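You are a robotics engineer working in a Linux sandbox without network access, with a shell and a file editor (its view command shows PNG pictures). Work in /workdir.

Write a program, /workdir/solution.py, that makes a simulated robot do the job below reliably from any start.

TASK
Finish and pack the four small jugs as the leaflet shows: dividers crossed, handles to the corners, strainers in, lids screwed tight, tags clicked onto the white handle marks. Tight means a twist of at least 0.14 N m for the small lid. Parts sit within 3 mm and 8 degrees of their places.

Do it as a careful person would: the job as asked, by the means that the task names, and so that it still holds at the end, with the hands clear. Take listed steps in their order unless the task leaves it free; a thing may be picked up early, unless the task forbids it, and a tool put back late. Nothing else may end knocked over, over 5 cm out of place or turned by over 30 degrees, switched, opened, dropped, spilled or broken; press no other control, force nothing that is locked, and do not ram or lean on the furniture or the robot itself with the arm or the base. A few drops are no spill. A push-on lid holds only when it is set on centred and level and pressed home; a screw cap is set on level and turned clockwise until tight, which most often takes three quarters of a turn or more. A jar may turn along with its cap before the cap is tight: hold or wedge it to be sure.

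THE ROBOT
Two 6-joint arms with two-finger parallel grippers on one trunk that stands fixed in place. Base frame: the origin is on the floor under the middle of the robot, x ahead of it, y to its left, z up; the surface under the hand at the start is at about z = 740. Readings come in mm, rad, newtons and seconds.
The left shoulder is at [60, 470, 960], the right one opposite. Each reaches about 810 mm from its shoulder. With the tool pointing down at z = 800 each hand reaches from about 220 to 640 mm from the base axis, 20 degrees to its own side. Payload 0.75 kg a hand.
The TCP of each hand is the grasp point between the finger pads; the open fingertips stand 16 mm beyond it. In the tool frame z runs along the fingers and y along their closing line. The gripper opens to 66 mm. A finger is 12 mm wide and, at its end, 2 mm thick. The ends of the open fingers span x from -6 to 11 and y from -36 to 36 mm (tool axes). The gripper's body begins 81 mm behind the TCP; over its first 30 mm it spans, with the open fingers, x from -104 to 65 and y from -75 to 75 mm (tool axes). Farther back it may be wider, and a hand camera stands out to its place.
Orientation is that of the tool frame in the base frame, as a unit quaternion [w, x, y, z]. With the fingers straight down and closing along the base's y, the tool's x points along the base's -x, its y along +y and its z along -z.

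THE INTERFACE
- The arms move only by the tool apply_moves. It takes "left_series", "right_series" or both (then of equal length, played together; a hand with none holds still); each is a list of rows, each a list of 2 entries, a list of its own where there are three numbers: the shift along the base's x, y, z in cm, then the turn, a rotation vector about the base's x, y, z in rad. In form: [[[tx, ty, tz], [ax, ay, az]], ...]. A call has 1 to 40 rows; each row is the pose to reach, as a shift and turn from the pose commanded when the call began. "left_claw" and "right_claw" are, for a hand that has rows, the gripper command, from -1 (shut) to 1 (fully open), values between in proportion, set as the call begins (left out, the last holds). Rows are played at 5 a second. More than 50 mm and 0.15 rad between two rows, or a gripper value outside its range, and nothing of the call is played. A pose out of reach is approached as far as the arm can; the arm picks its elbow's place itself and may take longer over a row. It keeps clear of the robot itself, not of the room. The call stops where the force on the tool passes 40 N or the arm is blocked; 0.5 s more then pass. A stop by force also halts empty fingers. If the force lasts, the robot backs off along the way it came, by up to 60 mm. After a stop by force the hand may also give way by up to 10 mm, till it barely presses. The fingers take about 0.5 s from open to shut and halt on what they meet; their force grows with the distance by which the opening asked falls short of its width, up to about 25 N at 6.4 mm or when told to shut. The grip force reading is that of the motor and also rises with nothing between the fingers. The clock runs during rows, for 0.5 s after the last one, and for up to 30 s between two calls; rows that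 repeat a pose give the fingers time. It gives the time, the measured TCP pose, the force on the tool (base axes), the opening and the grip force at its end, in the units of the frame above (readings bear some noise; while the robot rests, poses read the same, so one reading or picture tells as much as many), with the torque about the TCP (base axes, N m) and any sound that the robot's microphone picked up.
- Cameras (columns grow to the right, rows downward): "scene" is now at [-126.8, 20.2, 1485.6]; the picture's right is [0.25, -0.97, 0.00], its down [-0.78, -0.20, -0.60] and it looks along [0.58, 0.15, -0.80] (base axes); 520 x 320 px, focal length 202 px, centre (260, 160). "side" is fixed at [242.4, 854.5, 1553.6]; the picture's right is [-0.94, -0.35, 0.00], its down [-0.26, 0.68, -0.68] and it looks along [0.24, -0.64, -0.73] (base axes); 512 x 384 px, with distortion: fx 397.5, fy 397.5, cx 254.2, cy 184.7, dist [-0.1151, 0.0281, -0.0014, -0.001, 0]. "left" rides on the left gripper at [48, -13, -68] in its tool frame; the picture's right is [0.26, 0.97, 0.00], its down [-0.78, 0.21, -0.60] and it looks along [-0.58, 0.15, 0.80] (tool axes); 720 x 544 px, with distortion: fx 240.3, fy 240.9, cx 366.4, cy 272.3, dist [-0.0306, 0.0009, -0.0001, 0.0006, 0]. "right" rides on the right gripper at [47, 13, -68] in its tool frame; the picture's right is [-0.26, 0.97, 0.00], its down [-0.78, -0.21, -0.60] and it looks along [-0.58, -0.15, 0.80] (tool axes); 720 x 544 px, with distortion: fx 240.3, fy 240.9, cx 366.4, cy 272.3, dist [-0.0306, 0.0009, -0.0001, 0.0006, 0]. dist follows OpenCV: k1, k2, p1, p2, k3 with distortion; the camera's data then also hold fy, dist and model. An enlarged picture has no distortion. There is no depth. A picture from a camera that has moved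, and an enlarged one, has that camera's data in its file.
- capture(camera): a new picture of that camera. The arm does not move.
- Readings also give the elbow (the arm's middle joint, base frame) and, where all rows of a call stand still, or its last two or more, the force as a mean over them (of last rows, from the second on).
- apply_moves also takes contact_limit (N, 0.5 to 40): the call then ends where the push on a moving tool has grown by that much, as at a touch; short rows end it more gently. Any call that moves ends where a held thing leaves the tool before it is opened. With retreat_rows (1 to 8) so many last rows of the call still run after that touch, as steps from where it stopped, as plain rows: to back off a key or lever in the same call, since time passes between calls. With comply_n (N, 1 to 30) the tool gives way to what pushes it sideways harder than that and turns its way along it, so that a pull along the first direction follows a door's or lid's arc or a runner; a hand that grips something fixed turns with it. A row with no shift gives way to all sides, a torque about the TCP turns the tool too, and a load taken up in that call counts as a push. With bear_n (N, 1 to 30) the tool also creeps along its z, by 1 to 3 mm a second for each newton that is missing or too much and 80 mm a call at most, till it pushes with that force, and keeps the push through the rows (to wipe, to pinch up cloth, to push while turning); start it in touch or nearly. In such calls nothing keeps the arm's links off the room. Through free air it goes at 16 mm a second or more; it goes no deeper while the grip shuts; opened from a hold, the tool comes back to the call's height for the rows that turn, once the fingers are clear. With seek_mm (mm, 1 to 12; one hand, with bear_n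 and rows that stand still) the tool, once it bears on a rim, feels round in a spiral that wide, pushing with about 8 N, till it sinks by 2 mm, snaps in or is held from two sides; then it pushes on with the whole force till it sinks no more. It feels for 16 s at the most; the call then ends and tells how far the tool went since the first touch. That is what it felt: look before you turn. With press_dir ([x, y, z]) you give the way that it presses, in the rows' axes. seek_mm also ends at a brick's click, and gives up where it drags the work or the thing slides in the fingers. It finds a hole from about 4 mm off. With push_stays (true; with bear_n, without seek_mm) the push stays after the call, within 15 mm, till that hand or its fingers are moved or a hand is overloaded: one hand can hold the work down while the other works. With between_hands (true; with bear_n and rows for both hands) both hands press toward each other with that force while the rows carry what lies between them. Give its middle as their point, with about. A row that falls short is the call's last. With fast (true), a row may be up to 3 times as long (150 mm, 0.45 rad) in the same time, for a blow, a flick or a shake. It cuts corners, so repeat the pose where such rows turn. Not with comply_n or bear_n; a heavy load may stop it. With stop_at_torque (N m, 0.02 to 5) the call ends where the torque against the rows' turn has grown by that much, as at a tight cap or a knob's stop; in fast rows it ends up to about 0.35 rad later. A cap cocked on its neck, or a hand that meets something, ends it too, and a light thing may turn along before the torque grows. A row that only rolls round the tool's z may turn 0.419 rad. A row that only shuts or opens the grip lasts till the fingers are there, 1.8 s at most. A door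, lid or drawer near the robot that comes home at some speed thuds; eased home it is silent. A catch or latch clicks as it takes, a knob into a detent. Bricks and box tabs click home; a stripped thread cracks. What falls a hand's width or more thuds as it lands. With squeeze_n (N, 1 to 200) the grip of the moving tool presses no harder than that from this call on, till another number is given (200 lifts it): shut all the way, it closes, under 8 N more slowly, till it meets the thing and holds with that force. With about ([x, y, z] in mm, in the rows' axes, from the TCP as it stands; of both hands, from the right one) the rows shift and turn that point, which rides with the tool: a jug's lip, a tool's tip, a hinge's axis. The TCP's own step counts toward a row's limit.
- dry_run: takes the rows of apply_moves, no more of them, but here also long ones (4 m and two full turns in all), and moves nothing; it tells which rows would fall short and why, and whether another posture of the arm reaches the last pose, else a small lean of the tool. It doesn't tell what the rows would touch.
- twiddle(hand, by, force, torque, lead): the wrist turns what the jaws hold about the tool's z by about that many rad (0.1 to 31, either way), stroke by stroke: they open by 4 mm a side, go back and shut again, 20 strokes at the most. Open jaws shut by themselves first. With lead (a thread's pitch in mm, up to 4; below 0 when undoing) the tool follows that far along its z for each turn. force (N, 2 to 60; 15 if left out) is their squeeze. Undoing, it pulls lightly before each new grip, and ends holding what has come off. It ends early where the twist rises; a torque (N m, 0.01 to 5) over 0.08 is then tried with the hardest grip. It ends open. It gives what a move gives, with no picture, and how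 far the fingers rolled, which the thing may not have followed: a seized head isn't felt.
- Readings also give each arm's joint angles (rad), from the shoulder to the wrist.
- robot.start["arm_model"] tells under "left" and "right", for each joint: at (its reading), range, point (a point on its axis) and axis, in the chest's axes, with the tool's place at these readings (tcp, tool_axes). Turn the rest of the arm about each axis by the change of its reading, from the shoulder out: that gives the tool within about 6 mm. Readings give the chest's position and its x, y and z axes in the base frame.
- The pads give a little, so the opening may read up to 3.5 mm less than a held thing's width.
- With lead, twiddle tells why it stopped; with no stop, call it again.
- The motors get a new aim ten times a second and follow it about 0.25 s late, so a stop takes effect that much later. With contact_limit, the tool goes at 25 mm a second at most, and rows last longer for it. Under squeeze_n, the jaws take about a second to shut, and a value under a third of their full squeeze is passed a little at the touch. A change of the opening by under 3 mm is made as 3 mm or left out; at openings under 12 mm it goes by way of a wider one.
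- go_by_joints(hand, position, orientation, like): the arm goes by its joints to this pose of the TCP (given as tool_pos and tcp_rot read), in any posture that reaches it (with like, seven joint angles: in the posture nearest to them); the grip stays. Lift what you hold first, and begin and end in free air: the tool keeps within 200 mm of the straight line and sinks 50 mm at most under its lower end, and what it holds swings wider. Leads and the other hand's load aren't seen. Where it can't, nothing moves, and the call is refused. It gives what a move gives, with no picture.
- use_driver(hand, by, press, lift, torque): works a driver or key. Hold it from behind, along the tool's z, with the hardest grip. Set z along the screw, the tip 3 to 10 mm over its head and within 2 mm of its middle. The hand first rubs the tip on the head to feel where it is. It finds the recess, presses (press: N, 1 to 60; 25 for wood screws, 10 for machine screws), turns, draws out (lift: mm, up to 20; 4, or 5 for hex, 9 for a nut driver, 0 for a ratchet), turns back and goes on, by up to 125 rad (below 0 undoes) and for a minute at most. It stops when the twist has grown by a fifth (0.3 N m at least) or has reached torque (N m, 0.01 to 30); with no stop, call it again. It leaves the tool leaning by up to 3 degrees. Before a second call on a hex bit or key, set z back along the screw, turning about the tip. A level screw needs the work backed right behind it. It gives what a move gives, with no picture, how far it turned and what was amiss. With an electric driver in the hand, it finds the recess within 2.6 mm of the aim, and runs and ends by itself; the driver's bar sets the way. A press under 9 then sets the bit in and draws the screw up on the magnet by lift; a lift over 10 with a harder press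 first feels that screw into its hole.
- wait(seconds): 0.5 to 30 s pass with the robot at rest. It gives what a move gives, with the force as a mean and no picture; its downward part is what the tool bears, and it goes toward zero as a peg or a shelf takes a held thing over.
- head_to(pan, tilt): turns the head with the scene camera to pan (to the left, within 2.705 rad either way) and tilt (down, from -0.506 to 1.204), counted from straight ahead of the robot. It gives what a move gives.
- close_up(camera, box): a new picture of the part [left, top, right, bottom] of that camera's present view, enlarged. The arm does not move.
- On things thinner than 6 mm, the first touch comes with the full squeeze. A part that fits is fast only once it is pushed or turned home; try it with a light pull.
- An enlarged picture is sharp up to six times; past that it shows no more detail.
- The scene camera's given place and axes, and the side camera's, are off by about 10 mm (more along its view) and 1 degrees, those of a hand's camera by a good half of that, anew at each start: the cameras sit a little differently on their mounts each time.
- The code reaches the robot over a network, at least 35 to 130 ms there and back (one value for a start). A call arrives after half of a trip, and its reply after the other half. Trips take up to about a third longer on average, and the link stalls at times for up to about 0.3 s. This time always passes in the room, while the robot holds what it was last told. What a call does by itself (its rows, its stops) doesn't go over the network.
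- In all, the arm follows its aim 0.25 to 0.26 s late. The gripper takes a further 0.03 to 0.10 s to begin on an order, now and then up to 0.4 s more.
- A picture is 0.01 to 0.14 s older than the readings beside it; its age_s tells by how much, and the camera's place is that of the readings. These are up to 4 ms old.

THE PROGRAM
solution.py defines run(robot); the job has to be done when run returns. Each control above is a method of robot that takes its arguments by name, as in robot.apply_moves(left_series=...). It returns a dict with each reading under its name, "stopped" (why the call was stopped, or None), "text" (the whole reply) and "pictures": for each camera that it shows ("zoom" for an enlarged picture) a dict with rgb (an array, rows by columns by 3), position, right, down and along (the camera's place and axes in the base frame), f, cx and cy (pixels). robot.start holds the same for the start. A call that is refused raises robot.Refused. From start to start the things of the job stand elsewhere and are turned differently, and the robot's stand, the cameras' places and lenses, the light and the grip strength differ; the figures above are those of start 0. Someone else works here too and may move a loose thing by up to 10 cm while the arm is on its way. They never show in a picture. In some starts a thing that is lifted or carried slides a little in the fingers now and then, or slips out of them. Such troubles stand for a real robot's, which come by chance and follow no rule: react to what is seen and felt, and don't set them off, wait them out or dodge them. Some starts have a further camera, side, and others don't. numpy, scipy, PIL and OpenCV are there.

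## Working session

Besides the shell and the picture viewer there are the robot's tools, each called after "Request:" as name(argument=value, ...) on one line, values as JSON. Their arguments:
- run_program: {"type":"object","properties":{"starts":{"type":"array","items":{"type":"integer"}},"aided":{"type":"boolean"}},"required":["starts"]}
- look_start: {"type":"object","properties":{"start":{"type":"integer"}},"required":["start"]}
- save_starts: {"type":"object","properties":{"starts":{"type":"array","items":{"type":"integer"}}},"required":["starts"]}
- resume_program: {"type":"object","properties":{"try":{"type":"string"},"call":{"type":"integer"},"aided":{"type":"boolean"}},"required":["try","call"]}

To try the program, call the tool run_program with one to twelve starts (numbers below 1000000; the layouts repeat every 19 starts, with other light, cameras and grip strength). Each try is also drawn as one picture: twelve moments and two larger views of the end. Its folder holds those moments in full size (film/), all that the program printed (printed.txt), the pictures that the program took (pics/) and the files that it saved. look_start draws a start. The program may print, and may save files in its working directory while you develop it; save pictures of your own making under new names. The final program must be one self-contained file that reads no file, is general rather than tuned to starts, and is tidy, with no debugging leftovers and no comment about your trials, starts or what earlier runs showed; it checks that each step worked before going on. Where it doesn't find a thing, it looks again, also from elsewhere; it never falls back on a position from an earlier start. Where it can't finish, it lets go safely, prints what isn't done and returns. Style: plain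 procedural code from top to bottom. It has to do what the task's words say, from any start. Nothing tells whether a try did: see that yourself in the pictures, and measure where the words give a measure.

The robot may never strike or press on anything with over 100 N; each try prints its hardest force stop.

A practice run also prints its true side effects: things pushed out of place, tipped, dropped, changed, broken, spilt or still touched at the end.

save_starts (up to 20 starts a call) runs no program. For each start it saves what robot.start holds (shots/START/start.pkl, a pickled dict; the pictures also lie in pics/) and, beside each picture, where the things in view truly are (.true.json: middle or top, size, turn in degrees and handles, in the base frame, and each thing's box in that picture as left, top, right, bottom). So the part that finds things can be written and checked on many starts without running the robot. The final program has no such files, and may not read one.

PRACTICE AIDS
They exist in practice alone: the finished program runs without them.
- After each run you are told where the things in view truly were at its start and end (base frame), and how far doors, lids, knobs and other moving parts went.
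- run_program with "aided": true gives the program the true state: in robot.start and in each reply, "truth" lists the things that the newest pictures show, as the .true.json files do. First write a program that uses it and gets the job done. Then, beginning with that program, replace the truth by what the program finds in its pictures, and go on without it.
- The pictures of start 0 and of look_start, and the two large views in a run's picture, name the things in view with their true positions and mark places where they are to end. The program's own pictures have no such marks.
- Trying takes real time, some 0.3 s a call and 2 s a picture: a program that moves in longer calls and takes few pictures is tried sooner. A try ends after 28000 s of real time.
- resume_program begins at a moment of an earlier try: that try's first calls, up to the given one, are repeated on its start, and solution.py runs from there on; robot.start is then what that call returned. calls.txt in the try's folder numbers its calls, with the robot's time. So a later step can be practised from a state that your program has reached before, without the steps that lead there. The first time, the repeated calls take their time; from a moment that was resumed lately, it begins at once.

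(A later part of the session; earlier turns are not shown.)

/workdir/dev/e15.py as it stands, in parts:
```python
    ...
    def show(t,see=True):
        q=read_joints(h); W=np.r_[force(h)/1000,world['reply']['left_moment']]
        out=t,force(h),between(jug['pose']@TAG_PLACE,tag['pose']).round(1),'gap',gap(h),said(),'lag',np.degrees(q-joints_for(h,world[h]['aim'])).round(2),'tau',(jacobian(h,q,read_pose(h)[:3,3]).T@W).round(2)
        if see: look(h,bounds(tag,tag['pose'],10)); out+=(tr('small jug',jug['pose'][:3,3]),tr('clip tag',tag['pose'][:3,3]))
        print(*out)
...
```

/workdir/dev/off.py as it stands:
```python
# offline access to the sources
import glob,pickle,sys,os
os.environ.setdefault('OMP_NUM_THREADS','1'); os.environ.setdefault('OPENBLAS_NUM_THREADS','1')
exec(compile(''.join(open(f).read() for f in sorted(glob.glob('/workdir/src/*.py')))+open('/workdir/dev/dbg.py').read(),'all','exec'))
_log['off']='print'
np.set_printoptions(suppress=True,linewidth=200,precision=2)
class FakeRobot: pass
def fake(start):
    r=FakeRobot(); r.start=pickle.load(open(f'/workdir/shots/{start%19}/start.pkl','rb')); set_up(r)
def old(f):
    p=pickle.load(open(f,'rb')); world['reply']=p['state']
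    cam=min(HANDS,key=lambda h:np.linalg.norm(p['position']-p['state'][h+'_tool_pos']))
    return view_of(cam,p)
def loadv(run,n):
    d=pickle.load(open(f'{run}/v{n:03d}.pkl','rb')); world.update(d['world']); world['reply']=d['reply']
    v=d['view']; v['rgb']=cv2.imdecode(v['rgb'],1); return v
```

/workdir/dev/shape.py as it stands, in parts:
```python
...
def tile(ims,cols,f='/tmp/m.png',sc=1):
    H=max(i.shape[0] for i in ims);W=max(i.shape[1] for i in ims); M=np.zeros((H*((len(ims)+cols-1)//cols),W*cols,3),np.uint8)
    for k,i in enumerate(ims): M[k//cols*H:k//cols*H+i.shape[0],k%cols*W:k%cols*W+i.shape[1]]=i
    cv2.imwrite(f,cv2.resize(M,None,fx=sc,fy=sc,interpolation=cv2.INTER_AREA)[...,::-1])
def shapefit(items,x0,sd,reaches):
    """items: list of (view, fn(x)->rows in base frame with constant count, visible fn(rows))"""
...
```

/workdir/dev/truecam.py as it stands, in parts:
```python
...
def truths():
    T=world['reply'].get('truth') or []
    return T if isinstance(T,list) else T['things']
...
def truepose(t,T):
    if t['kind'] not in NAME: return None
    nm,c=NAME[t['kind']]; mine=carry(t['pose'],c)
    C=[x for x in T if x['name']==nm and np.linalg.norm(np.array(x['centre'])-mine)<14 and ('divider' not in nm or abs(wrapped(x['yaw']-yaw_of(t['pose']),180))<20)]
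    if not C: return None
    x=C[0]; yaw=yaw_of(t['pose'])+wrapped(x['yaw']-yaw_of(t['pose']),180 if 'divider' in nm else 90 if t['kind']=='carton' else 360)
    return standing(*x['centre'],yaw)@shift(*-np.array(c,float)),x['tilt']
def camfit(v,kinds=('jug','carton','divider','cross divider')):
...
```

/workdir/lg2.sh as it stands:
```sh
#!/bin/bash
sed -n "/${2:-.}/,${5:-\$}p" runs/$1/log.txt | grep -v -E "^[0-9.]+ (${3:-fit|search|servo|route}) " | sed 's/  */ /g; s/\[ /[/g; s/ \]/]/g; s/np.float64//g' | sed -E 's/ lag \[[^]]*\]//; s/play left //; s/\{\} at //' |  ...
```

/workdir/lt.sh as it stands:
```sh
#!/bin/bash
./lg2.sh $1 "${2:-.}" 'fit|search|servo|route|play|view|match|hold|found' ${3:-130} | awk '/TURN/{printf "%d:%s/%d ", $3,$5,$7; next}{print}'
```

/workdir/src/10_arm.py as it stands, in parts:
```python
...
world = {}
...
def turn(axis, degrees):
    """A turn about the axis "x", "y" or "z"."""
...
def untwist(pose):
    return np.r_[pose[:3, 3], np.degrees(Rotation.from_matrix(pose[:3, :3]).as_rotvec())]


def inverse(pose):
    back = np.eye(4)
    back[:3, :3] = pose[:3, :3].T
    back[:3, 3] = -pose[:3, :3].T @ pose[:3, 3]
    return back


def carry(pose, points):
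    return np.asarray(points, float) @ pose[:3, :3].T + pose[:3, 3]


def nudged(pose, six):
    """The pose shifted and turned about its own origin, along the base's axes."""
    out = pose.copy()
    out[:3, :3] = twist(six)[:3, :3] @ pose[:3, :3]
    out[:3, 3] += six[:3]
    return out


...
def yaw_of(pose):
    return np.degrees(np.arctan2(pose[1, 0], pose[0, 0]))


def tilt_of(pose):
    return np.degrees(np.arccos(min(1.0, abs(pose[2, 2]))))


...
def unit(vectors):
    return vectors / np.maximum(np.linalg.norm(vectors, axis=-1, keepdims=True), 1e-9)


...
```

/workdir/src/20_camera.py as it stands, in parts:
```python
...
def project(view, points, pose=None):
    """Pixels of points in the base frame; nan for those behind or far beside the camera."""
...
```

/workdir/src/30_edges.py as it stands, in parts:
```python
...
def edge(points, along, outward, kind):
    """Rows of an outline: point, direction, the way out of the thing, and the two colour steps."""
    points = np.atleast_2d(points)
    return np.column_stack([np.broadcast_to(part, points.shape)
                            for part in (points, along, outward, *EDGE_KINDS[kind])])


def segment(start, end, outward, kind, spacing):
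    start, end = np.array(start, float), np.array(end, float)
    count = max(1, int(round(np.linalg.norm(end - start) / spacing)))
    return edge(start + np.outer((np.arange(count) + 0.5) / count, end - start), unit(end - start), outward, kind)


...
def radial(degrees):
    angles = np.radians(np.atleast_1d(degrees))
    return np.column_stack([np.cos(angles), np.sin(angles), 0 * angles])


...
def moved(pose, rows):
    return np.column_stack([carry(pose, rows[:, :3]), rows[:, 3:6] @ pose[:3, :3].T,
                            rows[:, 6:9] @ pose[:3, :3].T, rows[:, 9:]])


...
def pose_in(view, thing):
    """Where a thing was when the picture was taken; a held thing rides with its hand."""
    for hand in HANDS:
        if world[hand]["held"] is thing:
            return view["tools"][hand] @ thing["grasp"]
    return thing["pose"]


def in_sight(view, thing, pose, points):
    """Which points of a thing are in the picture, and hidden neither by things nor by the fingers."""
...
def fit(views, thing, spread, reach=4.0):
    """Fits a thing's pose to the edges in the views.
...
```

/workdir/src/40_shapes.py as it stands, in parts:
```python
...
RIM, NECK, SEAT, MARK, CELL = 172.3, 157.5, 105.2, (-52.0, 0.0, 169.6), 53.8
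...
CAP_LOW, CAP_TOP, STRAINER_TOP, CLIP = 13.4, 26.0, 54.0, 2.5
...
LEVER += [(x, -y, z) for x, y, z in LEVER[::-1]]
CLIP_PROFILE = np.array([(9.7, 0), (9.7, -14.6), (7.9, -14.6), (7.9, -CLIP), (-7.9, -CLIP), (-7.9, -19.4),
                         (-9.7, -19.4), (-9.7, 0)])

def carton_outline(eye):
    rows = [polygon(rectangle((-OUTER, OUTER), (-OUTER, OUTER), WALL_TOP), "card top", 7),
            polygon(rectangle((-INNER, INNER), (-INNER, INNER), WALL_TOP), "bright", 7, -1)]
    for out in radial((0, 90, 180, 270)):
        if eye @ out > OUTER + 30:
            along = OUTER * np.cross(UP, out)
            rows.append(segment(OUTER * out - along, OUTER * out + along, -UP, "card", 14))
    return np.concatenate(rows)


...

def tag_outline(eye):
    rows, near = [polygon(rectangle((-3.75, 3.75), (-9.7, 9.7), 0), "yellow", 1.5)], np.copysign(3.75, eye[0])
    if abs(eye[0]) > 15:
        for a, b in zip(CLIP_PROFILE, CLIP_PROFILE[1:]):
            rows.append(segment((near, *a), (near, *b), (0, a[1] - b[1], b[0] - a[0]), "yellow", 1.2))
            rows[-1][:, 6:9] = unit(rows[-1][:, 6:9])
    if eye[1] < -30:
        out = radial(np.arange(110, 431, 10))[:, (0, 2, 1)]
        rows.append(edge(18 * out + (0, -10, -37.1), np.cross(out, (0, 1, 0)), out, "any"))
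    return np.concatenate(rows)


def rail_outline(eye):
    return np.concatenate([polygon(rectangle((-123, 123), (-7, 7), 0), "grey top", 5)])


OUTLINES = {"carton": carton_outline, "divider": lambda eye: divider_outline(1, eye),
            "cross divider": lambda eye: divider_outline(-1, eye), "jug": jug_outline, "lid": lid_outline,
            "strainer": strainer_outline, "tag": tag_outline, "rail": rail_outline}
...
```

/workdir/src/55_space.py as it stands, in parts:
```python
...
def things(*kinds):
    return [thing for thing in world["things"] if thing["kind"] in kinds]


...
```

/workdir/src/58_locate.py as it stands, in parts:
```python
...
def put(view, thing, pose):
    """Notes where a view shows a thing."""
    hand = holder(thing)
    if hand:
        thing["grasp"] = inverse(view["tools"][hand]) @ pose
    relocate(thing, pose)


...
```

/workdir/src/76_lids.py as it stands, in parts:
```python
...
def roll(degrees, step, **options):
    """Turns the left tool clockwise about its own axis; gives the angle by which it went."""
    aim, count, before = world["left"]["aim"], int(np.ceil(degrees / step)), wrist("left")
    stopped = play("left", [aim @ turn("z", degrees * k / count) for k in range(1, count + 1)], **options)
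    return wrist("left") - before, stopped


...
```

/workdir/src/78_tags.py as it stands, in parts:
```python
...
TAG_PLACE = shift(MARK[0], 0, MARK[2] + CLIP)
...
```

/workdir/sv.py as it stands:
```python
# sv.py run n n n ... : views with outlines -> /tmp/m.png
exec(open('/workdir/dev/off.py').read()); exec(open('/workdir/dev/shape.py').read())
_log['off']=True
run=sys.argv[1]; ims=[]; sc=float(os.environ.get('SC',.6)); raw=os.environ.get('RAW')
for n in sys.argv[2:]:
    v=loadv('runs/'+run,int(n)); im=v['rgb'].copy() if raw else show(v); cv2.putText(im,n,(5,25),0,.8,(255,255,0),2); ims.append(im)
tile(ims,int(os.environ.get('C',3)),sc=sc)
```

```bash
cd /workdir; ./lt.sh 038_start0 . 150
```

```text
635.0 STEP 14 lid 2 real 0 cpu 0
635.0 PLAN lid [314. -50. 740.] 1.58
635.0 PICK left lid 1.58 [0. -0. 33.4] lean 0.00 yaw -0.00
651.7 AT lid [1.1 -0.59 -0.29 0.28 -0.09 -0.13]
673.3 LEFT 0.76 [-0.44 -0.01 0.84 -0.36 -0.31 -0.05]
59:0.02/22 118:0.05/18 177:0.06/19 687.1 PICK left lid 0.00 [-0. -0. 33.4] lean 0.00 yaw -130.00
703.1 AT lid [-0.71 0.38 0.01 -0.16 -0.44 0.27]
237:0.01/11 298:0.00/4 334:0.05/4 338:0.06/11 342:0.02/12 345:0.08/9 350:0.08/10 353:0.11/9 357:0.19/8 359:0.20/12 361:0.18/12 363:0.29/8 364:0.28/6 366:0.29/5 368:0.22/9 370:0.30/6 372:0.27/8 373:0.44/5 731.2 RESULT [-0.32 0.61 159.48 -0. 0. 0.04] jug [-4.16 3.6 -0.12 0. -0. -6.5]
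731.2 OFF jug [0.41 -5.97 -0.06] -6.39
731.2 PICK left jug 3.24 [-3.42 0. 166.3] lean 0.00 yaw -0.00
747.0 AT jug [-0.73 0.21 0.51 0.08 0.06 0.01]
754.6 LEFT [-0.71 -0.18 3.41 0.06 0.44 0.26]
758.9 OFF jug [0.68 -0.76 0.23] 0.72
758.9 checkpoint s15 call 554
758.9 STEP 15 lid 3 real 98 cpu 11
758.9 PLAN lid [314. 40. 740.] inf
768.9 PICK right lid 2.85 [-0.1 -0.12 33.86] lean 16.00 yaw -130.00
773.8 PICK right lid 2.67 [-0.15 0. 33.86] lean 16.00 yaw 180.00
784.6 AT lid [0.18 0.21 -1.56 -0.11 0.15 -0.17]
804.5 PICK left lid 0.00 [-0. 0. 33.4] lean 0.00 yaw 180.00
818.7 AT lid [-0.46 -0.12 0.25 0.1 -0. -0.05]
834.7 LEFT -0.05 [-0.39 -0.39 0.27 -0.52 -0.55 0.05]
60:0.04/9 120:0.05/7 178:0.07/5 848.1 PICK left lid 0.00 [0. 0. 33.4] lean 0.00 yaw 50.00
871.4 AT lid [-0.38 0.38 0.03 0.12 0.36 -0.15]
238:0.01/8 298:0.02/5 334:0.08/2 337:0.02/9 341:0.10/8 344:0.11/8 348:0.13/8 352:0.19/9 354:0.17/9 356:0.20/9 358:0.22/7 360:0.24/8 362:0.26/10 364:0.25/8 366:0.26/9 366:0.53/7 897.3 RESULT [-0.44 0.62 159.87 0. 0. -1.17] jug [1.12 0.39 0.14 -0. -0. -3.61]
897.3 OFF jug [1.03 -0.84 -0.03] -3.63
897.3 checkpoint s16 call 651
897.3 STEP 16 lid 4 real 196 cpu 26
897.3 PLAN lid [314. -138. 740.] inf
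907.4 PICK right lid 0.00 [-0. 0. 33.4] lean 0.00 yaw 180.00
919.4 AT lid [-0.41 -0.32 -0.55 -0.09 -0.11 0.05]
940.8 PICK left lid 0.25 [-0. 0. 33.4] lean 0.00 yaw 180.00
952.8 AT lid [0.21 0.16 -0.31 0.3 -0.08 0.07]
968.3 LEFT 1.06 [1.34 -0.85 1.22 -0.27 -0.47 -0.06]
59:0.10/1 118:0.07/4 149:0.08/3 981.0 PICK left lid 0.00 [-0. 0. 33.4] lean 0.00 yaw 130.00
997.9 AT lid [0.58 -0.18 -0.19 0.16 0.09 0.05]
209:0.02/9 270:-0.06/9 330:0.05/2 333:0.09/7 337:0.06/7 341:0.10/7 344:0.12/7 348:0.18/8 350:0.18/7 352:0.22/7 354:0.19/7 356:0.22/9 357:0.26/8 360:0.28/6 361:0.32/8 363:0.26/7 365:0.44/6 1025.0 RESULT [-0.36 0.62 159.34 0. 0. 0.96] jug [-1.19 0.05 -0.32 -0. -0. -3.23]
1025.0 OFF jug [-0.89 -0.82 0.02] -3.27
1025.0 checkpoint s17 call 739
1025.0 STEP 17 tag 1 real 287 cpu 37
1025.0 PLAN tag [460. -16. 808.] 7.75
1025.0 PICK left tag 7.75 [-0.02 0. 7.48] lean 16.00 yaw 180.00
1040.5 AT tag [-1.2 2.52 0.24 0.47 0.22 -0.12]
1059.0 PUSH 11 [1.6 -1.8 8.6] [-1.92 1.73 2.6 0.44 0.52 -0.09]
1059.9 PUSH 15 [2.5 -0.7 8.1] [-3.66 2.66 -2.01 0.83 1.15 -0.16]
1060.8 PUSH 19 [4.9 -1.5 13.8] [-4.48 3.37 -3.4 0.92 1.21 -0.07]
1063.8 TROUBLE the tag or the jug is not to be seen
1072.0 TROUBLE a jug is not where it was put
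1080.1 TROUBLE a jug is not where it was put
1080.1 STOPPED Traceback (most recent call last):
 File "solution.py", line 2166, in run
 attempt(*step); world['step']=k+1; checkpoint('s%02d'%(k+1))
 ~~~~~~~^^^^^^^
 File "solution.py", line 2041, in attempt
 raise Trouble("three tries have failed")
<run_path>.Trouble: three tries have failed

1087.4 END real 373 cpu 49
```

View /workdir/runs/038_start0/film.png

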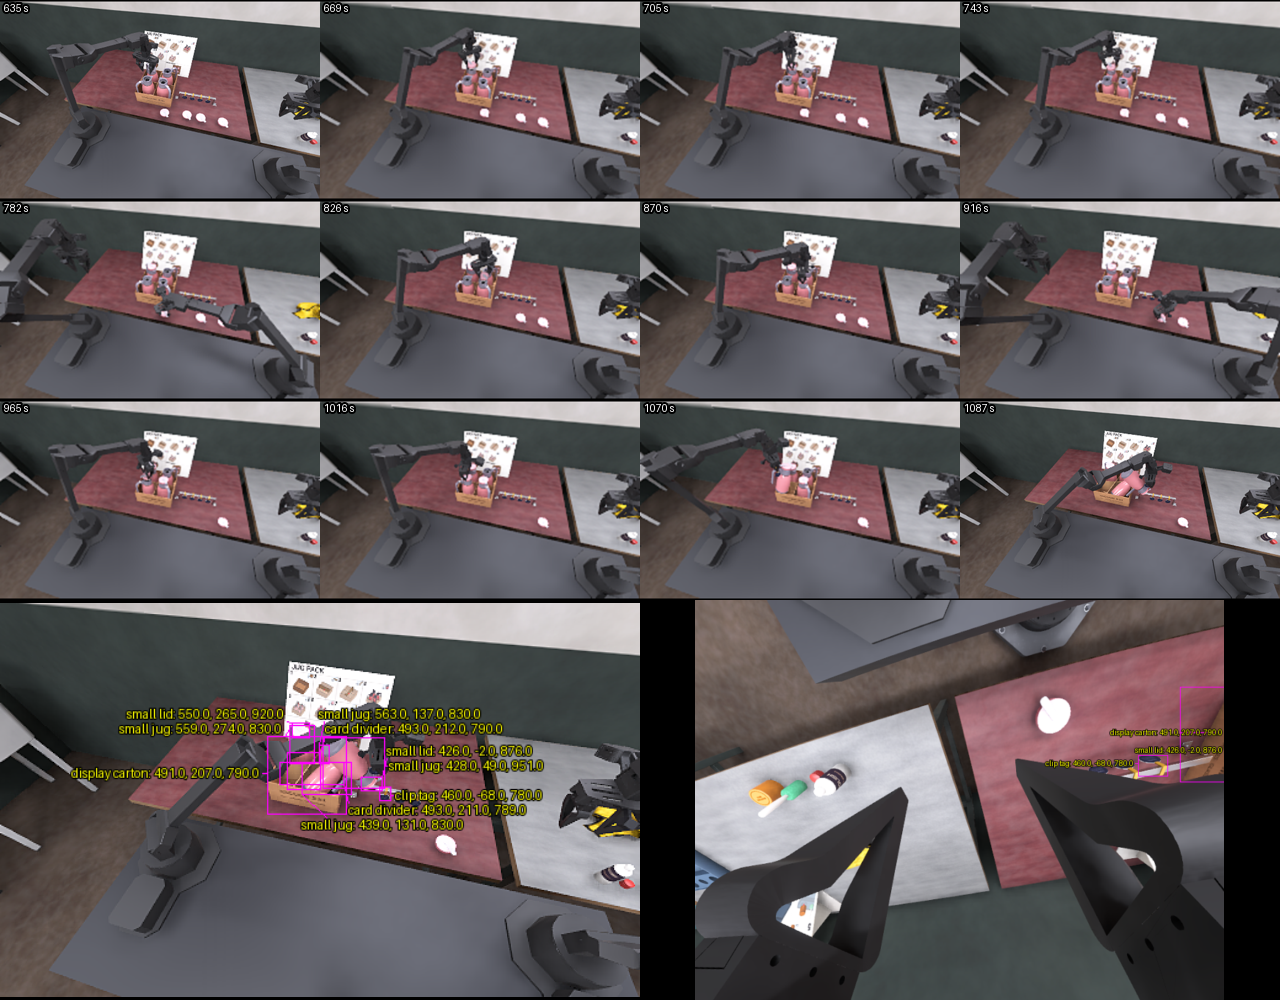

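```bash
cd /workdir; ./lg2.sh 038_start0 'STEP 17' 'fit|search|servo|route' 240 'TROUBLE'; grep -c heard runs/038_start0/log.txt; grep heard runs/038_start0/log.txt | cut -c1-20,200-
```

```text
0sed: -e expression #1, char 11: unexpected ','
```

```bash
cd /workdir; ./lg2.sh 038_start0 'STEP 17' 'fit|search|servo|route' 240 | head -52; RAW=1 SC=0.62 python sv.py 038_start0 $(./lg2.sh 038_start0 'STEP 17' 'zz' 240 | awk '$2=="view"{print $3}' | sed -n 3,8p)
```

```text
1025.0 STEP 17 tag 1 real 287 cpu 37
1025.0 PLAN tag [460. -16. 808.] 7.75
1025.0 PICK left tag 7.75 [-0.02 0. 7.48] lean 16.00 yaw 180.00
1033.7 16 {'left_claw': 0.030303030303030276} at [459.16 -17.95 880.06] F [-10.4, 10.3, -1.1] M [0.13, 0.07, -0.01] gap 34.00 0.00 
1033.7 view 161 left
1033.7 match tag [455.58 -16.88 808.06] -90.48 0.01 by [-4.42 -0.88 0.06 -0. -0. -0.48] found 0.82 0.82
1035.3 4 [455.23 -13.73 845.66] F [14.4, -14.3, -1.5] M [0.09, 0.1, -0.04] gap 34.00 0.10 
1035.3 view 162 left
1035.3 match tag [455.55 -17.84 808.19] -89.86 0.00 by [-0.04 -0.95 0.14 -0. -0. 0.63] found 0.60 0.54
1037.2 5 [454.32 -20.46 840.07] F [-10.0, 11.4, 0.2] M [-0.08, -0.01, 0.0] gap 34.00 0.10 
1038.4 3 [454.5 -19.61 833.25] F [-8.8, 8.8, 0.4] M [-0.13, -0.04, 0.04] gap 34.00 0.10 
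1039.3 2 [455.98 -17.78 831.97] F [4.2, -4.4, 1.5] M [0.14, 0.18, -0.04] gap 34.00 0.00 
1040.5 3 [454.35 -15.3 815.91] F [6.4, -5.5, 0.7] M [0.15, 0.08, -0.05] gap 34.00 0.20 
1040.5 AT tag [-1.2 2.52 0.24 0.47 0.22 -0.12]
1042.0 4 {'left_claw': (-1.0)} at [456.89 -14.03 815.78] F [5.5, -4.6, 0.2] M [-0.01, -0.14, -0.02] gap 20.50 24.50 
1043.6 5 [457.07 -18.97 856.47] F [1.0, -1.4, -4.7] M [-0.12, -0.03, 0.02] gap 18.40 25.40 
1048.5 21 [379.18 290.58 1001.15] F [0.5, -0.7, 2.9] M [0.13, 0.14, -0.03] gap 18.40 24.90 
1048.5 view 163 left
1048.5 hold tag pose [382.29 287.66 994.49] -50.16 tilt 0.46 found 0.51
1048.5 view 164 left
1048.5 match jug [429.43 246.53 746.31] -49.35 0.11 by [-0.36 0.23 -0.28 -0.11 -0.01 0.01] found 0.76 0.74
1050.9 4 [387.57 282.41 981.88] F [0.3, 1.0, 3.0] M [0.0, 0.18, -0.02] gap 18.40 25.20 
1052.2 4 [387.89 284.73 964.19] F [-0.3, -1.3, 2.8] M [0.15, 0.12, -0.06] gap 18.40 24.50 
1053.4 3 [386.07 285.03 953.17] F [-0.3, -0.5, 1.9] M [0.1, 0.05, -0.06] gap 18.40 24.90 
1053.4 view 165 left
1053.4 hold tag pose [388.99 282.83 946.54] -50.28 tilt 3.59 found 0.75
1053.4 view 166 left
1053.4 match jug [429.28 247.02 746.03] -49.42 0.06 by [-0.15 0.49 -0.28 -0.06 -0.02 -0.07] found 0.75 0.74
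1055.6 3 [390.79 287.43 946.81] F [-5.3, 2.9, -1.5] M [-0.11, -0.15, 0.06] gap 18.40 24.50 
1056.5 2 [393.29 288.7 943.6] F [-3.8, 1.5, 0.4] M [-0.04, 0.22, 0.01] gap 18.40 25.20 
1056.5 view 167 left
1057.6 2 [393.43 288.59 937.75] F [-5.5, 0.9, 0.9] M [0.06, -0.01, -0.02] gap 18.40 24.90 
1059.0 4 [391.07 290.58 927.55] F [1.6, -1.8, 8.6] M [0.15, 0.08, -0.07] gap 18.90 25.00 
1059.0 PUSH 11 [1.6 -1.8 8.6] [-1.92 1.73 2.6 0.44 0.52 -0.09]
1059.9 2 [389.41 291.47 922.99] F [2.5, -0.7, 8.1] M [-0.1, -0.12, 0.06] gap 18.90 24.60 
1059.9 PUSH 15 [2.5 -0.7 8.1] [-3.66 2.66 -2.01 0.83 1.15 -0.16]
1060.8 2 [388.59 292.16 921.6] F [4.9, -1.5, 13.8] M [0.08, 0.02, 0.02] gap 18.90 25.20 
1060.8 PUSH 19 [4.9 -1.5 13.8] [-4.48 3.37 -3.4 0.92 1.21 -0.07]
1062.0 3 [388.06 292.43 921.66] F [2.0, -0.7, 3.7] M [-0.02, -0.25, 0.06] gap 18.90 24.90 
1062.0 view 168 left
1063.8 6 [388.68 288.65 949.13] F [2.5, -0.2, -8.9] M [-0.02, -0.25, 0.04] gap 18.90 25.30 
1063.8 view 169 left
1063.8 hold tag pose [389.25 288.31 944.73] -48.67 tilt 1.39 found 0.75
1063.8 view 170 left
1063.8 match jug [429.28 247.02 746.03] -49.42 0.00 by [0. 0. 0. 0. 0. 0.] found 0.00 0.30
1063.8 TROUBLE the tag or the jug is not to be seen
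1068.4 9 [390.97 287.55 1026.8] F [1.9, -1.7, -5.7] M [-0.11, -0.15, 0.02] gap 18.90 25.40 
1070.4 play right 2 [255.68 -440.58 1030.46] F [-0.1, -0.3, -4.8] M [-0.08, -0.14, -0.01] gap 66.00 0.10 
1072.0 5 [389.05 281.62 1006.37] F [1.1, 0.4, 0.6] M [0.18, 0.1, -0.04] gap 18.90 24.90 
1072.0 view 171 left
1072.0 hold tag pose [389.44 281.3 1001.69] -49.82 tilt 1.08 found 0.80
1072.0 view 172 left
```

View /tmp/m.png

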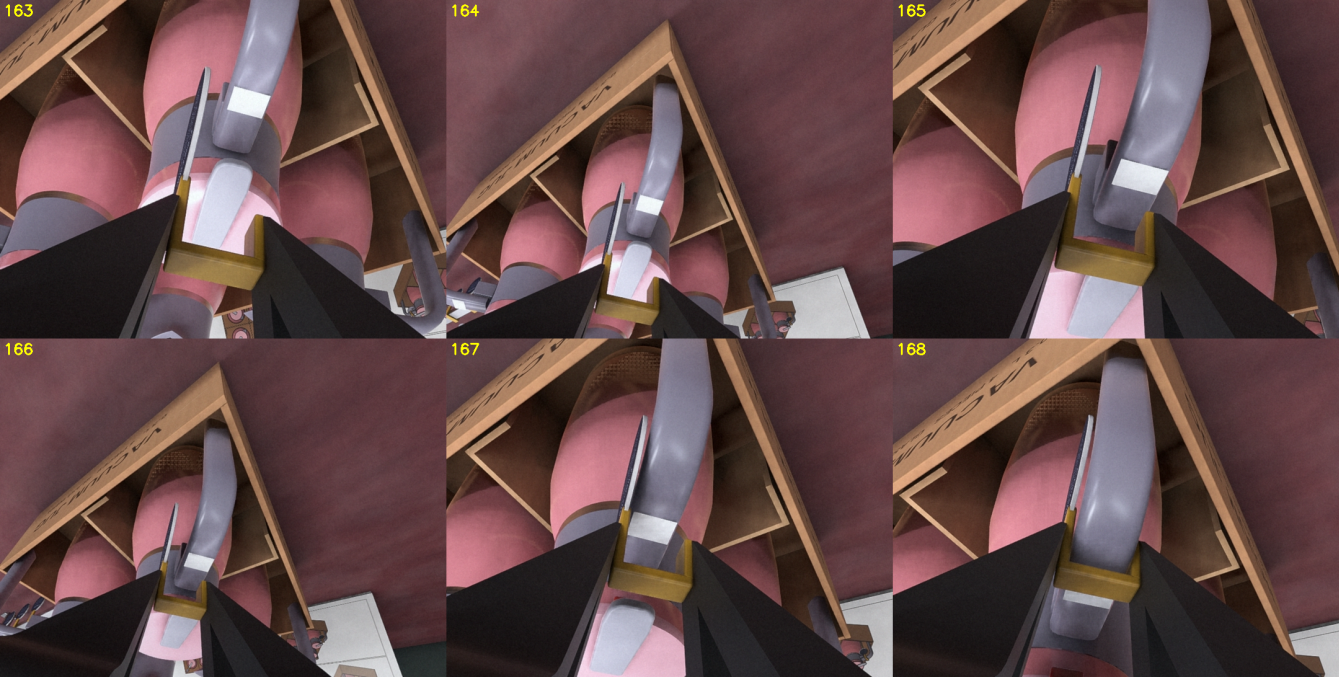

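```bash
cd /workdir; python - <<'E'
exec(open('dev/truecam.py').read())
for n in (165,166,167,168):
    v=loadv('runs/038_start0',n); T=truths()
    jug=min(things('jug'),key=lambda j:np.linalg.norm(j['pose'][:2,3]-(430,247)))
    tag=world['left']['held']
    tj,tt=truepose(jug,T),truepose(tag,T)
    b=untwist(inverse(jug['pose']@TAG_PLACE)@tag['pose'])
    for k in range(2):
        nud,_,f=fit([v],tag,(2,2,2,3,3,3),3.5); put(v,tag,nudged(pose_in(v,tag),nud))
        nud,_,fj=fit([v],jug,(2,2,.8,1.5,1.5,2),3.5); put(v,jug,nudged(jug['pose'],nud))
    print(n,'before',b,'seen',untwist(inverse(jug['pose']@TAG_PLACE)@tag['pose']),'tilt',round(tilt_of(jug['pose']),1),f,fj,'\n   true',untwist(inverse(tj[0]@TAG_PLACE)@tt[0]),tj[1],tt[1])
E
```

```text
165 before [-1.07 -7.28 28.28 -0.12  0.09  0.1 ] seen [-1.32 -7.56 28.69  0.14 -3.36 -0.7 ] tilt 0.2 0.7468354430379747 0.8902439024390244 
   true [-4.29 -8.21 31.4   0.    0.   -0.  ] 0 1
166 before [-1.89 -7.03 28.13  0.1  -3.59 -0.93] seen [-1.09 -7.43 28.27  0.04 -4.69 -0.48] tilt 0.2 0.782051282051282 0.7472527472527473 
   true [-4.29 -8.21 31.4   0.    0.    0.  ] 0 1
167 before [ 0.4   0.64 18.7   0.02 -0.12  0.02] seen [-0.51  0.6  18.85 -0.15 -2.18  0.43] tilt 0.2 0.8205128205128205 0.7954545454545454 
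   true [-4.12 -0.4  21.4   0.    0.    1.  ] 0 2
168 before [-6.03 -0.96 -3.35 -0.38  1.6   0.04] seen [-6.88  0.52 -3.59 -1.08  0.43 -1.75] tilt 0.3 0.7333333333333333 0.7078651685393258 
   true [-9.72 -0.75 -0.6   0.    0.   -1.  ] 1 4
```

```bash
cd /workdir; cat > /tmp/t.py <<'E'
exec(open('dev/truecam.py').read())
import io,contextlib
for run,ns in (('035',range(118,123)),('036',range(118,128)),('038',range(163,169))):
  for n in ns:
    v=loadv('runs/%s_start0'%run,n); T=truths(); tag=world['left']['held']
    if not tag: continue
    jug=min(things('jug'),key=lambda j:np.linalg.norm((j['pose']-tag['pose'])[:2,3]))
    tj,tt=truepose(jug,T),truepose(tag,T)
    if tj[1]>0: continue
    with contextlib.redirect_stdout(io.StringIO()): x,sd=camfit(v)
    C=nudged(v['pose'],x)@inverse(v['pose'])
    for k in range(3):
        nud,_,f=fit([v],tag,(3,3,3,3,3,3),3.5); put(v,tag,nudged(pose_in(v,tag),nud))
    J=jug['pose']
    ej=carry(inverse(tj[0]),carry(C@J,MARK))-MARK
    et=(C@tag['pose'])[:3,3]-tt[0][:3,3]; ec=carry(C@tag['pose'],(0,0,-27.5))-carry(tt[0],(0,0,-27.5))
    print(run,n,'cam',x[:3],'mark err',ej,'tag top err',tj[0][:3,:3].T@et,'centre',tj[0][:3,:3].T@ec,'tilt',round(tilt_of(C@tag['pose']),1),tt[1],'ry',untwist(inverse(tj[0])@C@tag['pose'])[4].round(1),'grasp',tag['grasp'][:3,3])
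E
python /tmp/t.py
```

```text
035 118 cam [ 2.5  -0.77 -2.15] mark err [-0.15 -0.64  0.57] tag top err [-0.87  0.9  -0.95] centre [ 1.22  0.74 -0.87] tilt 4.4 2 ry -4.4 grasp [0.7  0.66 6.01]
035 119 cam [ 3.09 -0.64 -3.6 ] mark err [ 0.69 -0.61 -0.64] tag top err [ 0.09  0.89 -2.51] centre [ 2.1   0.75 -2.44] tilt 4.2 2 ry -4.2 grasp [0.47 0.7  6.43]
035 120 cam [ 3.13  0.18 -3.64] mark err [ 0.29 -0.28 -0.86] tag top err [ 4.15  0.75 -3.86] centre [ 6.75  1.4  -3.73] tilt 5.6 1 ry -5.4 grasp [-1.09  0.85  8.55]
035 121 cam [ 3.37 -0.01 -3.69] mark err [ 0.34 -0.46 -0.87] tag top err [ 4.07  0.55 -3.75] centre [ 6.51  1.42 -3.63] tilt 5.4 1 ry -5.1 grasp [-1.    0.85  8.4 ]
035 122 cam [ 3.24 -0.1  -3.57] mark err [ 0.41 -0.28 -0.42] tag top err [ 3.63  0.81 -3.92] centre [ 6.61  1.22 -3.76] tilt 6.3 0 ry -6.2 grasp [-1.05  0.84  8.53]
036 118 cam [ 2.52 -0.72 -2.27] mark err [-0.1  -0.63  0.46] tag top err [-0.11  2.33 -1.42] centre [ 2.45  1.61 -1.3 ] tilt 5.5 3 ry -5.3 grasp [2.54 0.82 4.17]
036 119 cam [ 3.06 -0.53 -3.6 ] mark err [ 0.68 -0.58 -0.68] tag top err [ 0.41  2.28 -2.54] centre [ 3.2   1.74 -2.39] tilt 5.9 3 ry -5.8 grasp [2.6  0.74 4.11]
036 120 cam [ 2.83  0.35 -3.76] mark err [ 0.29 -0.15 -0.93] tag top err [ 2.88  1.09 -2.54] centre [ 3.2   0.83 -2.54] tilt 0.9 3 ry -0.7 grasp [2.6  0.84 4.05]
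036 121 cam [ 2.81  0.13 -3.72] mark err [ 0.19 -0.26 -0.83] tag top err [ 3.34  1.08 -2.93] centre [ 4.26  1.13 -2.92] tilt 1.9 3 ry -1.9 grasp [2.21 0.88 4.64]
036 122 cam [ 3.07  0.1  -3.88] mark err [ 0.47 -0.38 -0.77] tag top err [ 2.97  0.55 -2.16] centre [ 3.03  0.88 -2.16] tilt 0.7 3 ry -0.1 grasp [2.58 0.78 4.17]
036 123 cam [ 3.7   0.01 -3.65] mark err [ 1.4  -1.74 -0.65] tag top err [ 3.66  0.24 -2.86] centre [ 3.74  0.2  -2.86] tilt 0.2 3 ry -0.2 grasp [2.42 0.79 4.31]
036 124 cam [ 2.85 -0.15 -4.35] mark err [ 1.13 -1.69 -1.07] tag top err [ 2.88  0.78 -2.71] centre [ 3.54  0.87 -2.7 ] tilt 1.4 3 ry -1.4 grasp [2.52 0.83 4.19]
036 125 cam [ 2.94 -0.23 -4.24] mark err [ 1.1  -1.79 -0.98] tag top err [ 3.11  0.67 -2.82] centre [ 3.92  1.12 -2.8 ] tilt 1.9 3 ry -1.7 grasp [2.32 0.83 4.44]
036 126 cam [ 3.85 -0.05 -2.87] mark err [ 0.11 -1.81  0.13] tag top err [ 4.31  0.88 -2.46] centre [ 3.98  1.   -2.46] tilt 0.7 4 ry 0.7 grasp [2.55 0.76 4.18]
036 127 cam [ 4.34 -0.68 -2.11] mark err [ 0.5  -1.7   0.74] tag top err [ 2.13 -0.32  0.01] centre [ 1.84 -1.51  0.04] tilt 2.6 3 ry 0.6 grasp [3.33 0.44 3.1 ]
038 163 cam [ 0.27 -0.38 -2.94] mark err [ 1.09  0.1  -0.39] tag top err [ 3.58  0.75 -3.98] centre [ 2.96  0.86 -3.98] tilt 1.3 1 ry 1.3 grasp [-2.36  0.5   7.44]
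038 164 cam [ 0.44  0.39 -2.64] mark err [ 0.88  0.31 -0.  ] tag top err [ 3.76  1.42 -4.11] centre [ 3.06  1.03 -4.09] tilt 1.7 1 ry 1.4 grasp [-2.78  0.75  7.98]
038 165 cam [ 1.51 -1.11 -2.49] mark err [ 1.54 -0.09 -0.8 ] tag top err [ 4.16  1.1  -4.04] centre [ 6.04  1.15 -3.97] tilt 3.9 1 ry -3.9 grasp [-1.82  0.79  7.36]
038 166 cam [ 1.98 -0.15 -2.2 ] mark err [ 1.32  0.42 -0.45] tag top err [ 4.06  1.67 -4.01] centre [ 6.37  1.66 -3.91] tilt 4.8 1 ry -4.8 grasp [-1.95  0.82  7.63]
038 167 cam [ 1.19 -0.84 -3.19] mark err [ 0.87  0.13 -1.62] tag top err [ 5.16  1.5  -4.29] centre [ 6.27  1.51 -4.27] tilt 2.3 2 ry -2.3 grasp [-1.88  0.82  7.45]
```

```bash
cd /workdir; cat > /tmp/t.py <<'E'
exec(open('dev/truecam.py').read())
ims=[]
for run,n,dz in (('036',120,2.5),('038',165,4.0)):
    v=loadv('runs/%s_start0'%run,n); tag=world['left']['held']
    for k in range(3):
        nud,_,f=fit([v],tag,(3,3,3,3,3,3),3.5); put(v,tag,nudged(pose_in(v,tag),nud))
    p=project(v,tag['pose'][:3,3][None])[0].astype(int)
    v2=dict(v,rgb=(255*(v['rgb']/255.)**.55).astype(np.uint8))
    ims.append(show(v2,[tag],scale=3)[(p[1]-190)*3:(p[1]+50)*3,(p[0]-115)*3:(p[0]+115)*3])
tile(ims,2)
E
python /tmp/t.py
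```

```text
(no output)
```

View /tmp/m.png

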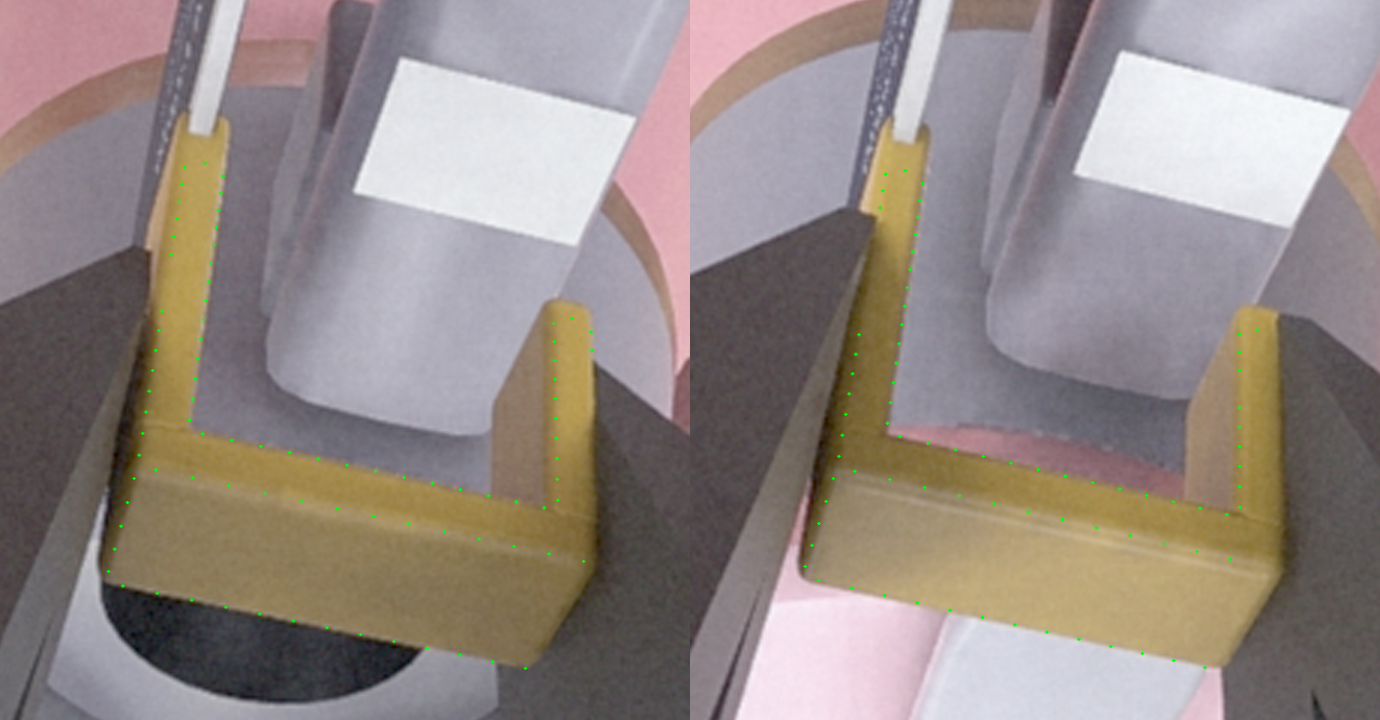

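```bash
cd /workdir; python - <<'E'
s=open('src/40_shapes.py').read()
a=s.index("CLIP_PROFILE ="); b=s.index("def carton_outline")
s=s[:a]+'''CLIP_HALF = 3.75
CLIP_PROFILE = np.array([(9.7, 0), (9.7, -14.6), (7.9, -14.6), (7.9, -CLIP), (-7.9, -CLIP), (-7.9, -20.5),
                         (-9.7, -20.5), (-9.7, 0)])


'''+s[b:]
a=s.index("def tag_outline"); b=s.index("def rail_outline")
s=s[:a]+'''def tag_outline(eye):
    """The clip's edges that stand against what lies behind it, and the disc if its face shows."""
    rows, ends = [], np.roll(CLIP_PROFILE, -1, 0)
    normals = unit((ends - CLIP_PROFILE)[:, ::-1] * (-1, 1))
    shown = ((eye[1:] - CLIP_PROFILE) * normals).sum(1) > 0
    for k, (a, b) in enumerate(zip(CLIP_PROFILE, ends)):
        for x in (CLIP_HALF, -CLIP_HALF):
            if (eye[0] / x > 1) != shown[k]:
                rows.append(segment((x, *a), (x, *b), (x / CLIP_HALF, *normals[k]), "yellow", 1.2))
        if shown[k] != shown[k - 1] and a[1] != -CLIP:
            rows.append(segment((-CLIP_HALF, *a), (CLIP_HALF, *a), (0, *(normals[k] + normals[k - 1])), "yellow", 1.2))
    if eye[1] < -30:
        out = radial(np.arange(110, 431, 10))[:, (0, 2, 1)]
        rows.append(edge(18 * out + (0, -10, -37.1), np.cross(out, (0, 1, 0)), out, "any"))
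    return np.concatenate(rows)


'''+s[b:]
open('src/40_shapes.py','w').write(s)
E
cat > dev/tagshape.py <<'E'
exec(open('dev/truecam.py').read())
import io,contextlib
G=[('035',(118,120,122)),('036',(118,120,122,124,125)),('038',(163,165,167))]
items=[];x0=[9.7,7.9,2.5,3.75,14.6,20.5];sd=[1,1,1,1,2,2]; Z=[]
def setshape(x):
    global CLIP_PROFILE,CLIP_HALF,CLIP
    a,i,t,h,l,s=x[:6]; CLIP=t; CLIP_HALF=h
    CLIP_PROFILE=np.array([(a,0),(a,-l),(i,-l),(i,-t),(-i,-t),(-i,-s),(-a,-s),(-a,0)])
segment0=segment
counts={}
views=[]
for gi,(run,ns) in enumerate(G):
    tops=[];vs=[]
    for n in ns:
        v=loadv('runs/%s_start0'%run,n); T=truths(); tag=world['left']['held']
        tt=truepose(tag,T)
        with contextlib.redirect_stdout(io.StringIO()): x,_=camfit(v)
        Ct=nudged(v['pose'],x)
        nud,_,f=fit([v],tag,(3,3,3,3,3,3),3.5); put(v,tag,nudged(pose_in(v,tag),nud))
        rel=inverse(v['pose'])@tag['pose']
        # scale about the camera so that the top's height is the true one
        w=(Ct@rel)[:3,3]-Ct[:3,3]; s=(tt[0][2,3]-Ct[2,3])/w[2]
        print(run,n,'found',round(f,2),'scale',round(s,3),'depth',np.linalg.norm(w).round(1),'true',(np.linalg.norm(w)*s).round(1),'grasp',tag['grasp'][:3,3],'ry',untwist(Ct@rel@turn('z',-yaw_of(Ct@rel)))[3:5],tt[1])
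E
python dev/tagshape.py; python /tmp/t.py
```

```text
035 118 found 0.76 scale 0.973 depth 90.6 true 88.1 grasp [0.22 0.77 6.64] ry [ 1.3  -3.01] 2
035 120 found 0.91 scale 0.947 depth 91.5 true 86.7 grasp [-0.34  0.84  7.36] ry [ 0.73 -1.12] 1
035 122 found 0.89 scale 0.939 depth 92.0 true 86.4 grasp [-0.57  0.82  7.86] ry [ 0.62 -1.61] 0
036 118 found 0.81 scale 0.983 depth 86.3 true 84.8 grasp [3.06 0.79 3.41] ry [-0.12 -4.52] 3
036 120 found 0.94 scale 0.964 depth 86.3 true 83.2 grasp [3.06 0.85 3.36] ry [-2.32 -1.45] 3
036 122 found 0.9 scale 0.969 depth 86.6 true 83.9 grasp [2.95 0.75 3.64] ry [-1.52 -0.38] 3
036 124 found 0.89 scale 0.964 depth 86.2 true 83.1 grasp [3.12 0.82 3.33] ry [-1.51 -1.26] 3
036 125 found 0.81 scale 0.962 depth 86.6 true 83.3 grasp [2.94 0.95 3.56] ry [-1.44 -1.64] 3
038 163 found 0.55 scale 0.936 depth 91.5 true 85.6 grasp [-1.49  0.4   6.58] ry [-0.27 -0.62] 1
038 165 found 0.85 scale 0.937 depth 91.3 true 85.6 grasp [-1.26  0.81  6.51] ry [-2.    0.43] 1
038 167 found 0.95 scale 0.945 depth 90.8 true 85.8 grasp [-0.89  0.76  6.06] ry [-0.56  1.3 ] 2
```

View /tmp/m.png

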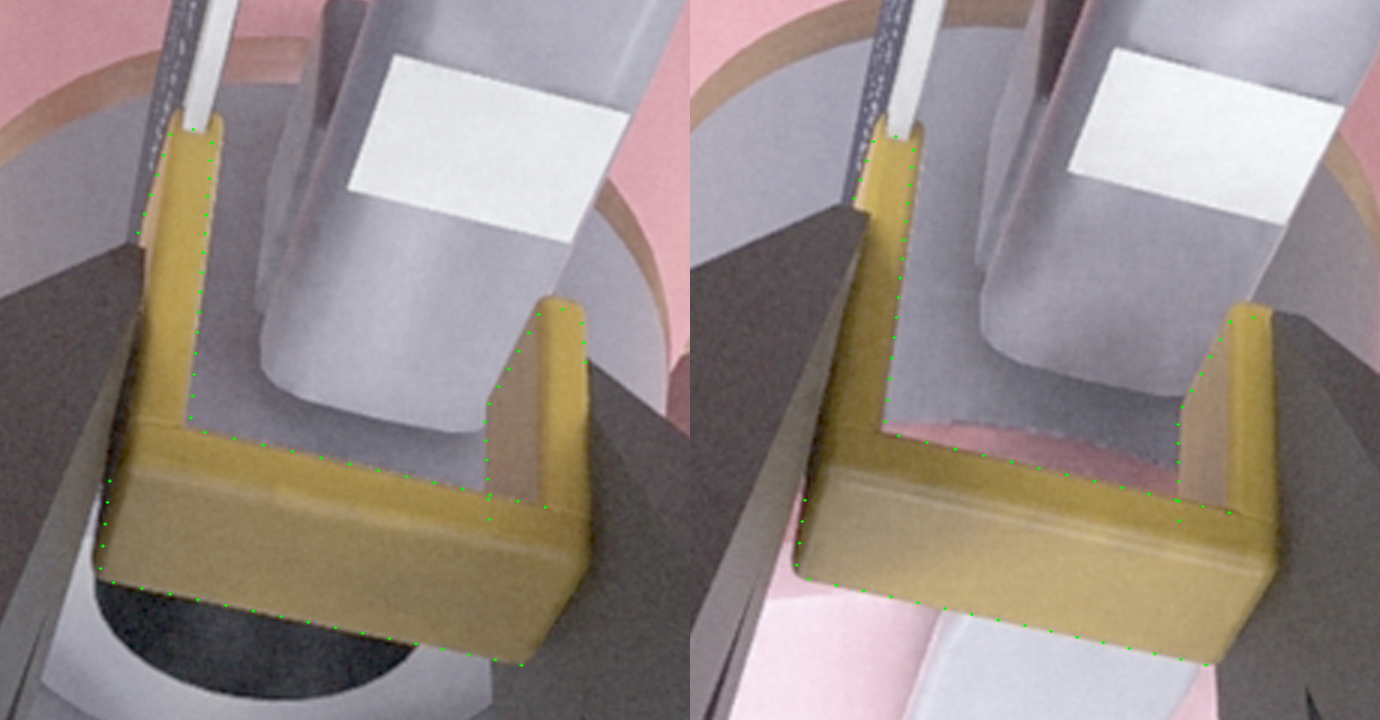

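```bash
cd /workdir; cat > dev/tagshape.py <<'E'
exec(open('dev/truecam.py').read())
import io,contextlib
G=[('035',(120,121,122)),('036',(120,121,122,124,125)),('038',(165,166,167))]
items=[];x0=[9.3,7.5,2.4,3.55,14.2,20.0];sd=[1,1,1,1,2,2]
def setshape(x):
    global CLIP_PROFILE,CLIP_HALF,CLIP
    a,i,t,h,l,s=x[:6]; CLIP=t; CLIP_HALF=h
    CLIP_PROFILE=np.array([(a,0),(a,-l),(i,-l),(i,-t),(-i,-t),(-i,-s),(-a,-s),(-a,0)])
def segment(start,end,outward,kind,spacing):
    start,end=np.array(start,float),np.array(end,float); L=np.linalg.norm(end-start); count=12 if L>10 else 6 if L>4 else 2
    return edge(start+np.outer((np.arange(count)+0.7)/(count+.4),end-start),unit(end-start),outward,kind)
for run,ns in G:
    for n in ns:
        v=loadv('runs/%s_start0'%run,n); T=truths(); tag=world['left']['held']; tt=truepose(tag,T)
        with contextlib.redirect_stdout(io.StringIO()): x,_=camfit(v)
        Ct=nudged(v['pose'],x); setshape([9.7,7.9,2.5,3.75,14.6,20.5])
        for k in range(2): nud,_,f=fit([v],tag,(3,3,3,3,3,3),3.5); put(v,tag,nudged(pose_in(v,tag),nud))
        P=tag['pose'].copy(); rel=inverse(v['pose'])@P
        w=(Ct@rel)[:3,3]-Ct[:3,3]; s=(tt[0][2,3]-Ct[2,3])/w[2]
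        P[:3,3]=v['pose'][:3,3]+s*(P[:3,3]-v['pose'][:3,3]); setshape(x0)
        eye=carry(inverse(P),v['pose'][:3,3]); k=len(x0); x0=list(x0)+[0]*6; sd+=[3,3,.05,3,3,3]
        def fn(x,P=P,eye=eye,k=k): setshape(x); return moved(nudged(P,x[k:k+6]),tag_outline(eye))
        v['gaps']['left']+=1.6
        ok=in_sight(v,tag,P,fn(np.array(x0,float))[:,:3])
        items.append((v,fn,lambda r,x,ok=ok:ok,list(range(6))+list(range(k,k+6))))
x,s=shapefit(items,np.array(x0,float),sd,[8,6,4,3,3,2,2,2]); print(x[:6],s[:6]); print(x[6:].reshape(-1,6))
E
python dev/tagshape.py
```

```text
n 799 mad px 0.38523190796375273
[ 9.27  7.34  2.51  3.75 14.35 19.56] [0.03 0.03 0.09 0.04 0.12 0.21]
[[ 0.28 -0.2   0.01  0.43  2.17  2.55]
 [ 0.41 -0.2   0.    1.26  2.21  2.02]
 [ 0.29 -0.14  0.    0.46  2.13  2.22]
 [ 0.41 -0.26  0.    0.11  3.05  2.28]
 [ 0.45 -0.3  -0.    0.77  3.06  2.3 ]
 [ 0.22 -0.17  0.01  0.1   2.31  2.36]
 [ 0.42 -0.29 -0.   -0.08  3.3   2.12]
 [ 0.42 -0.28 -0.   -0.45  3.01  1.47]
 [-0.21 -0.46 -0.01  3.49  0.16  1.18]
 [-0.17 -0.47 -0.01  2.86  0.1   1.3 ]
 [-0.29 -0.53 -0.01  3.3   0.08  2.42]]
```

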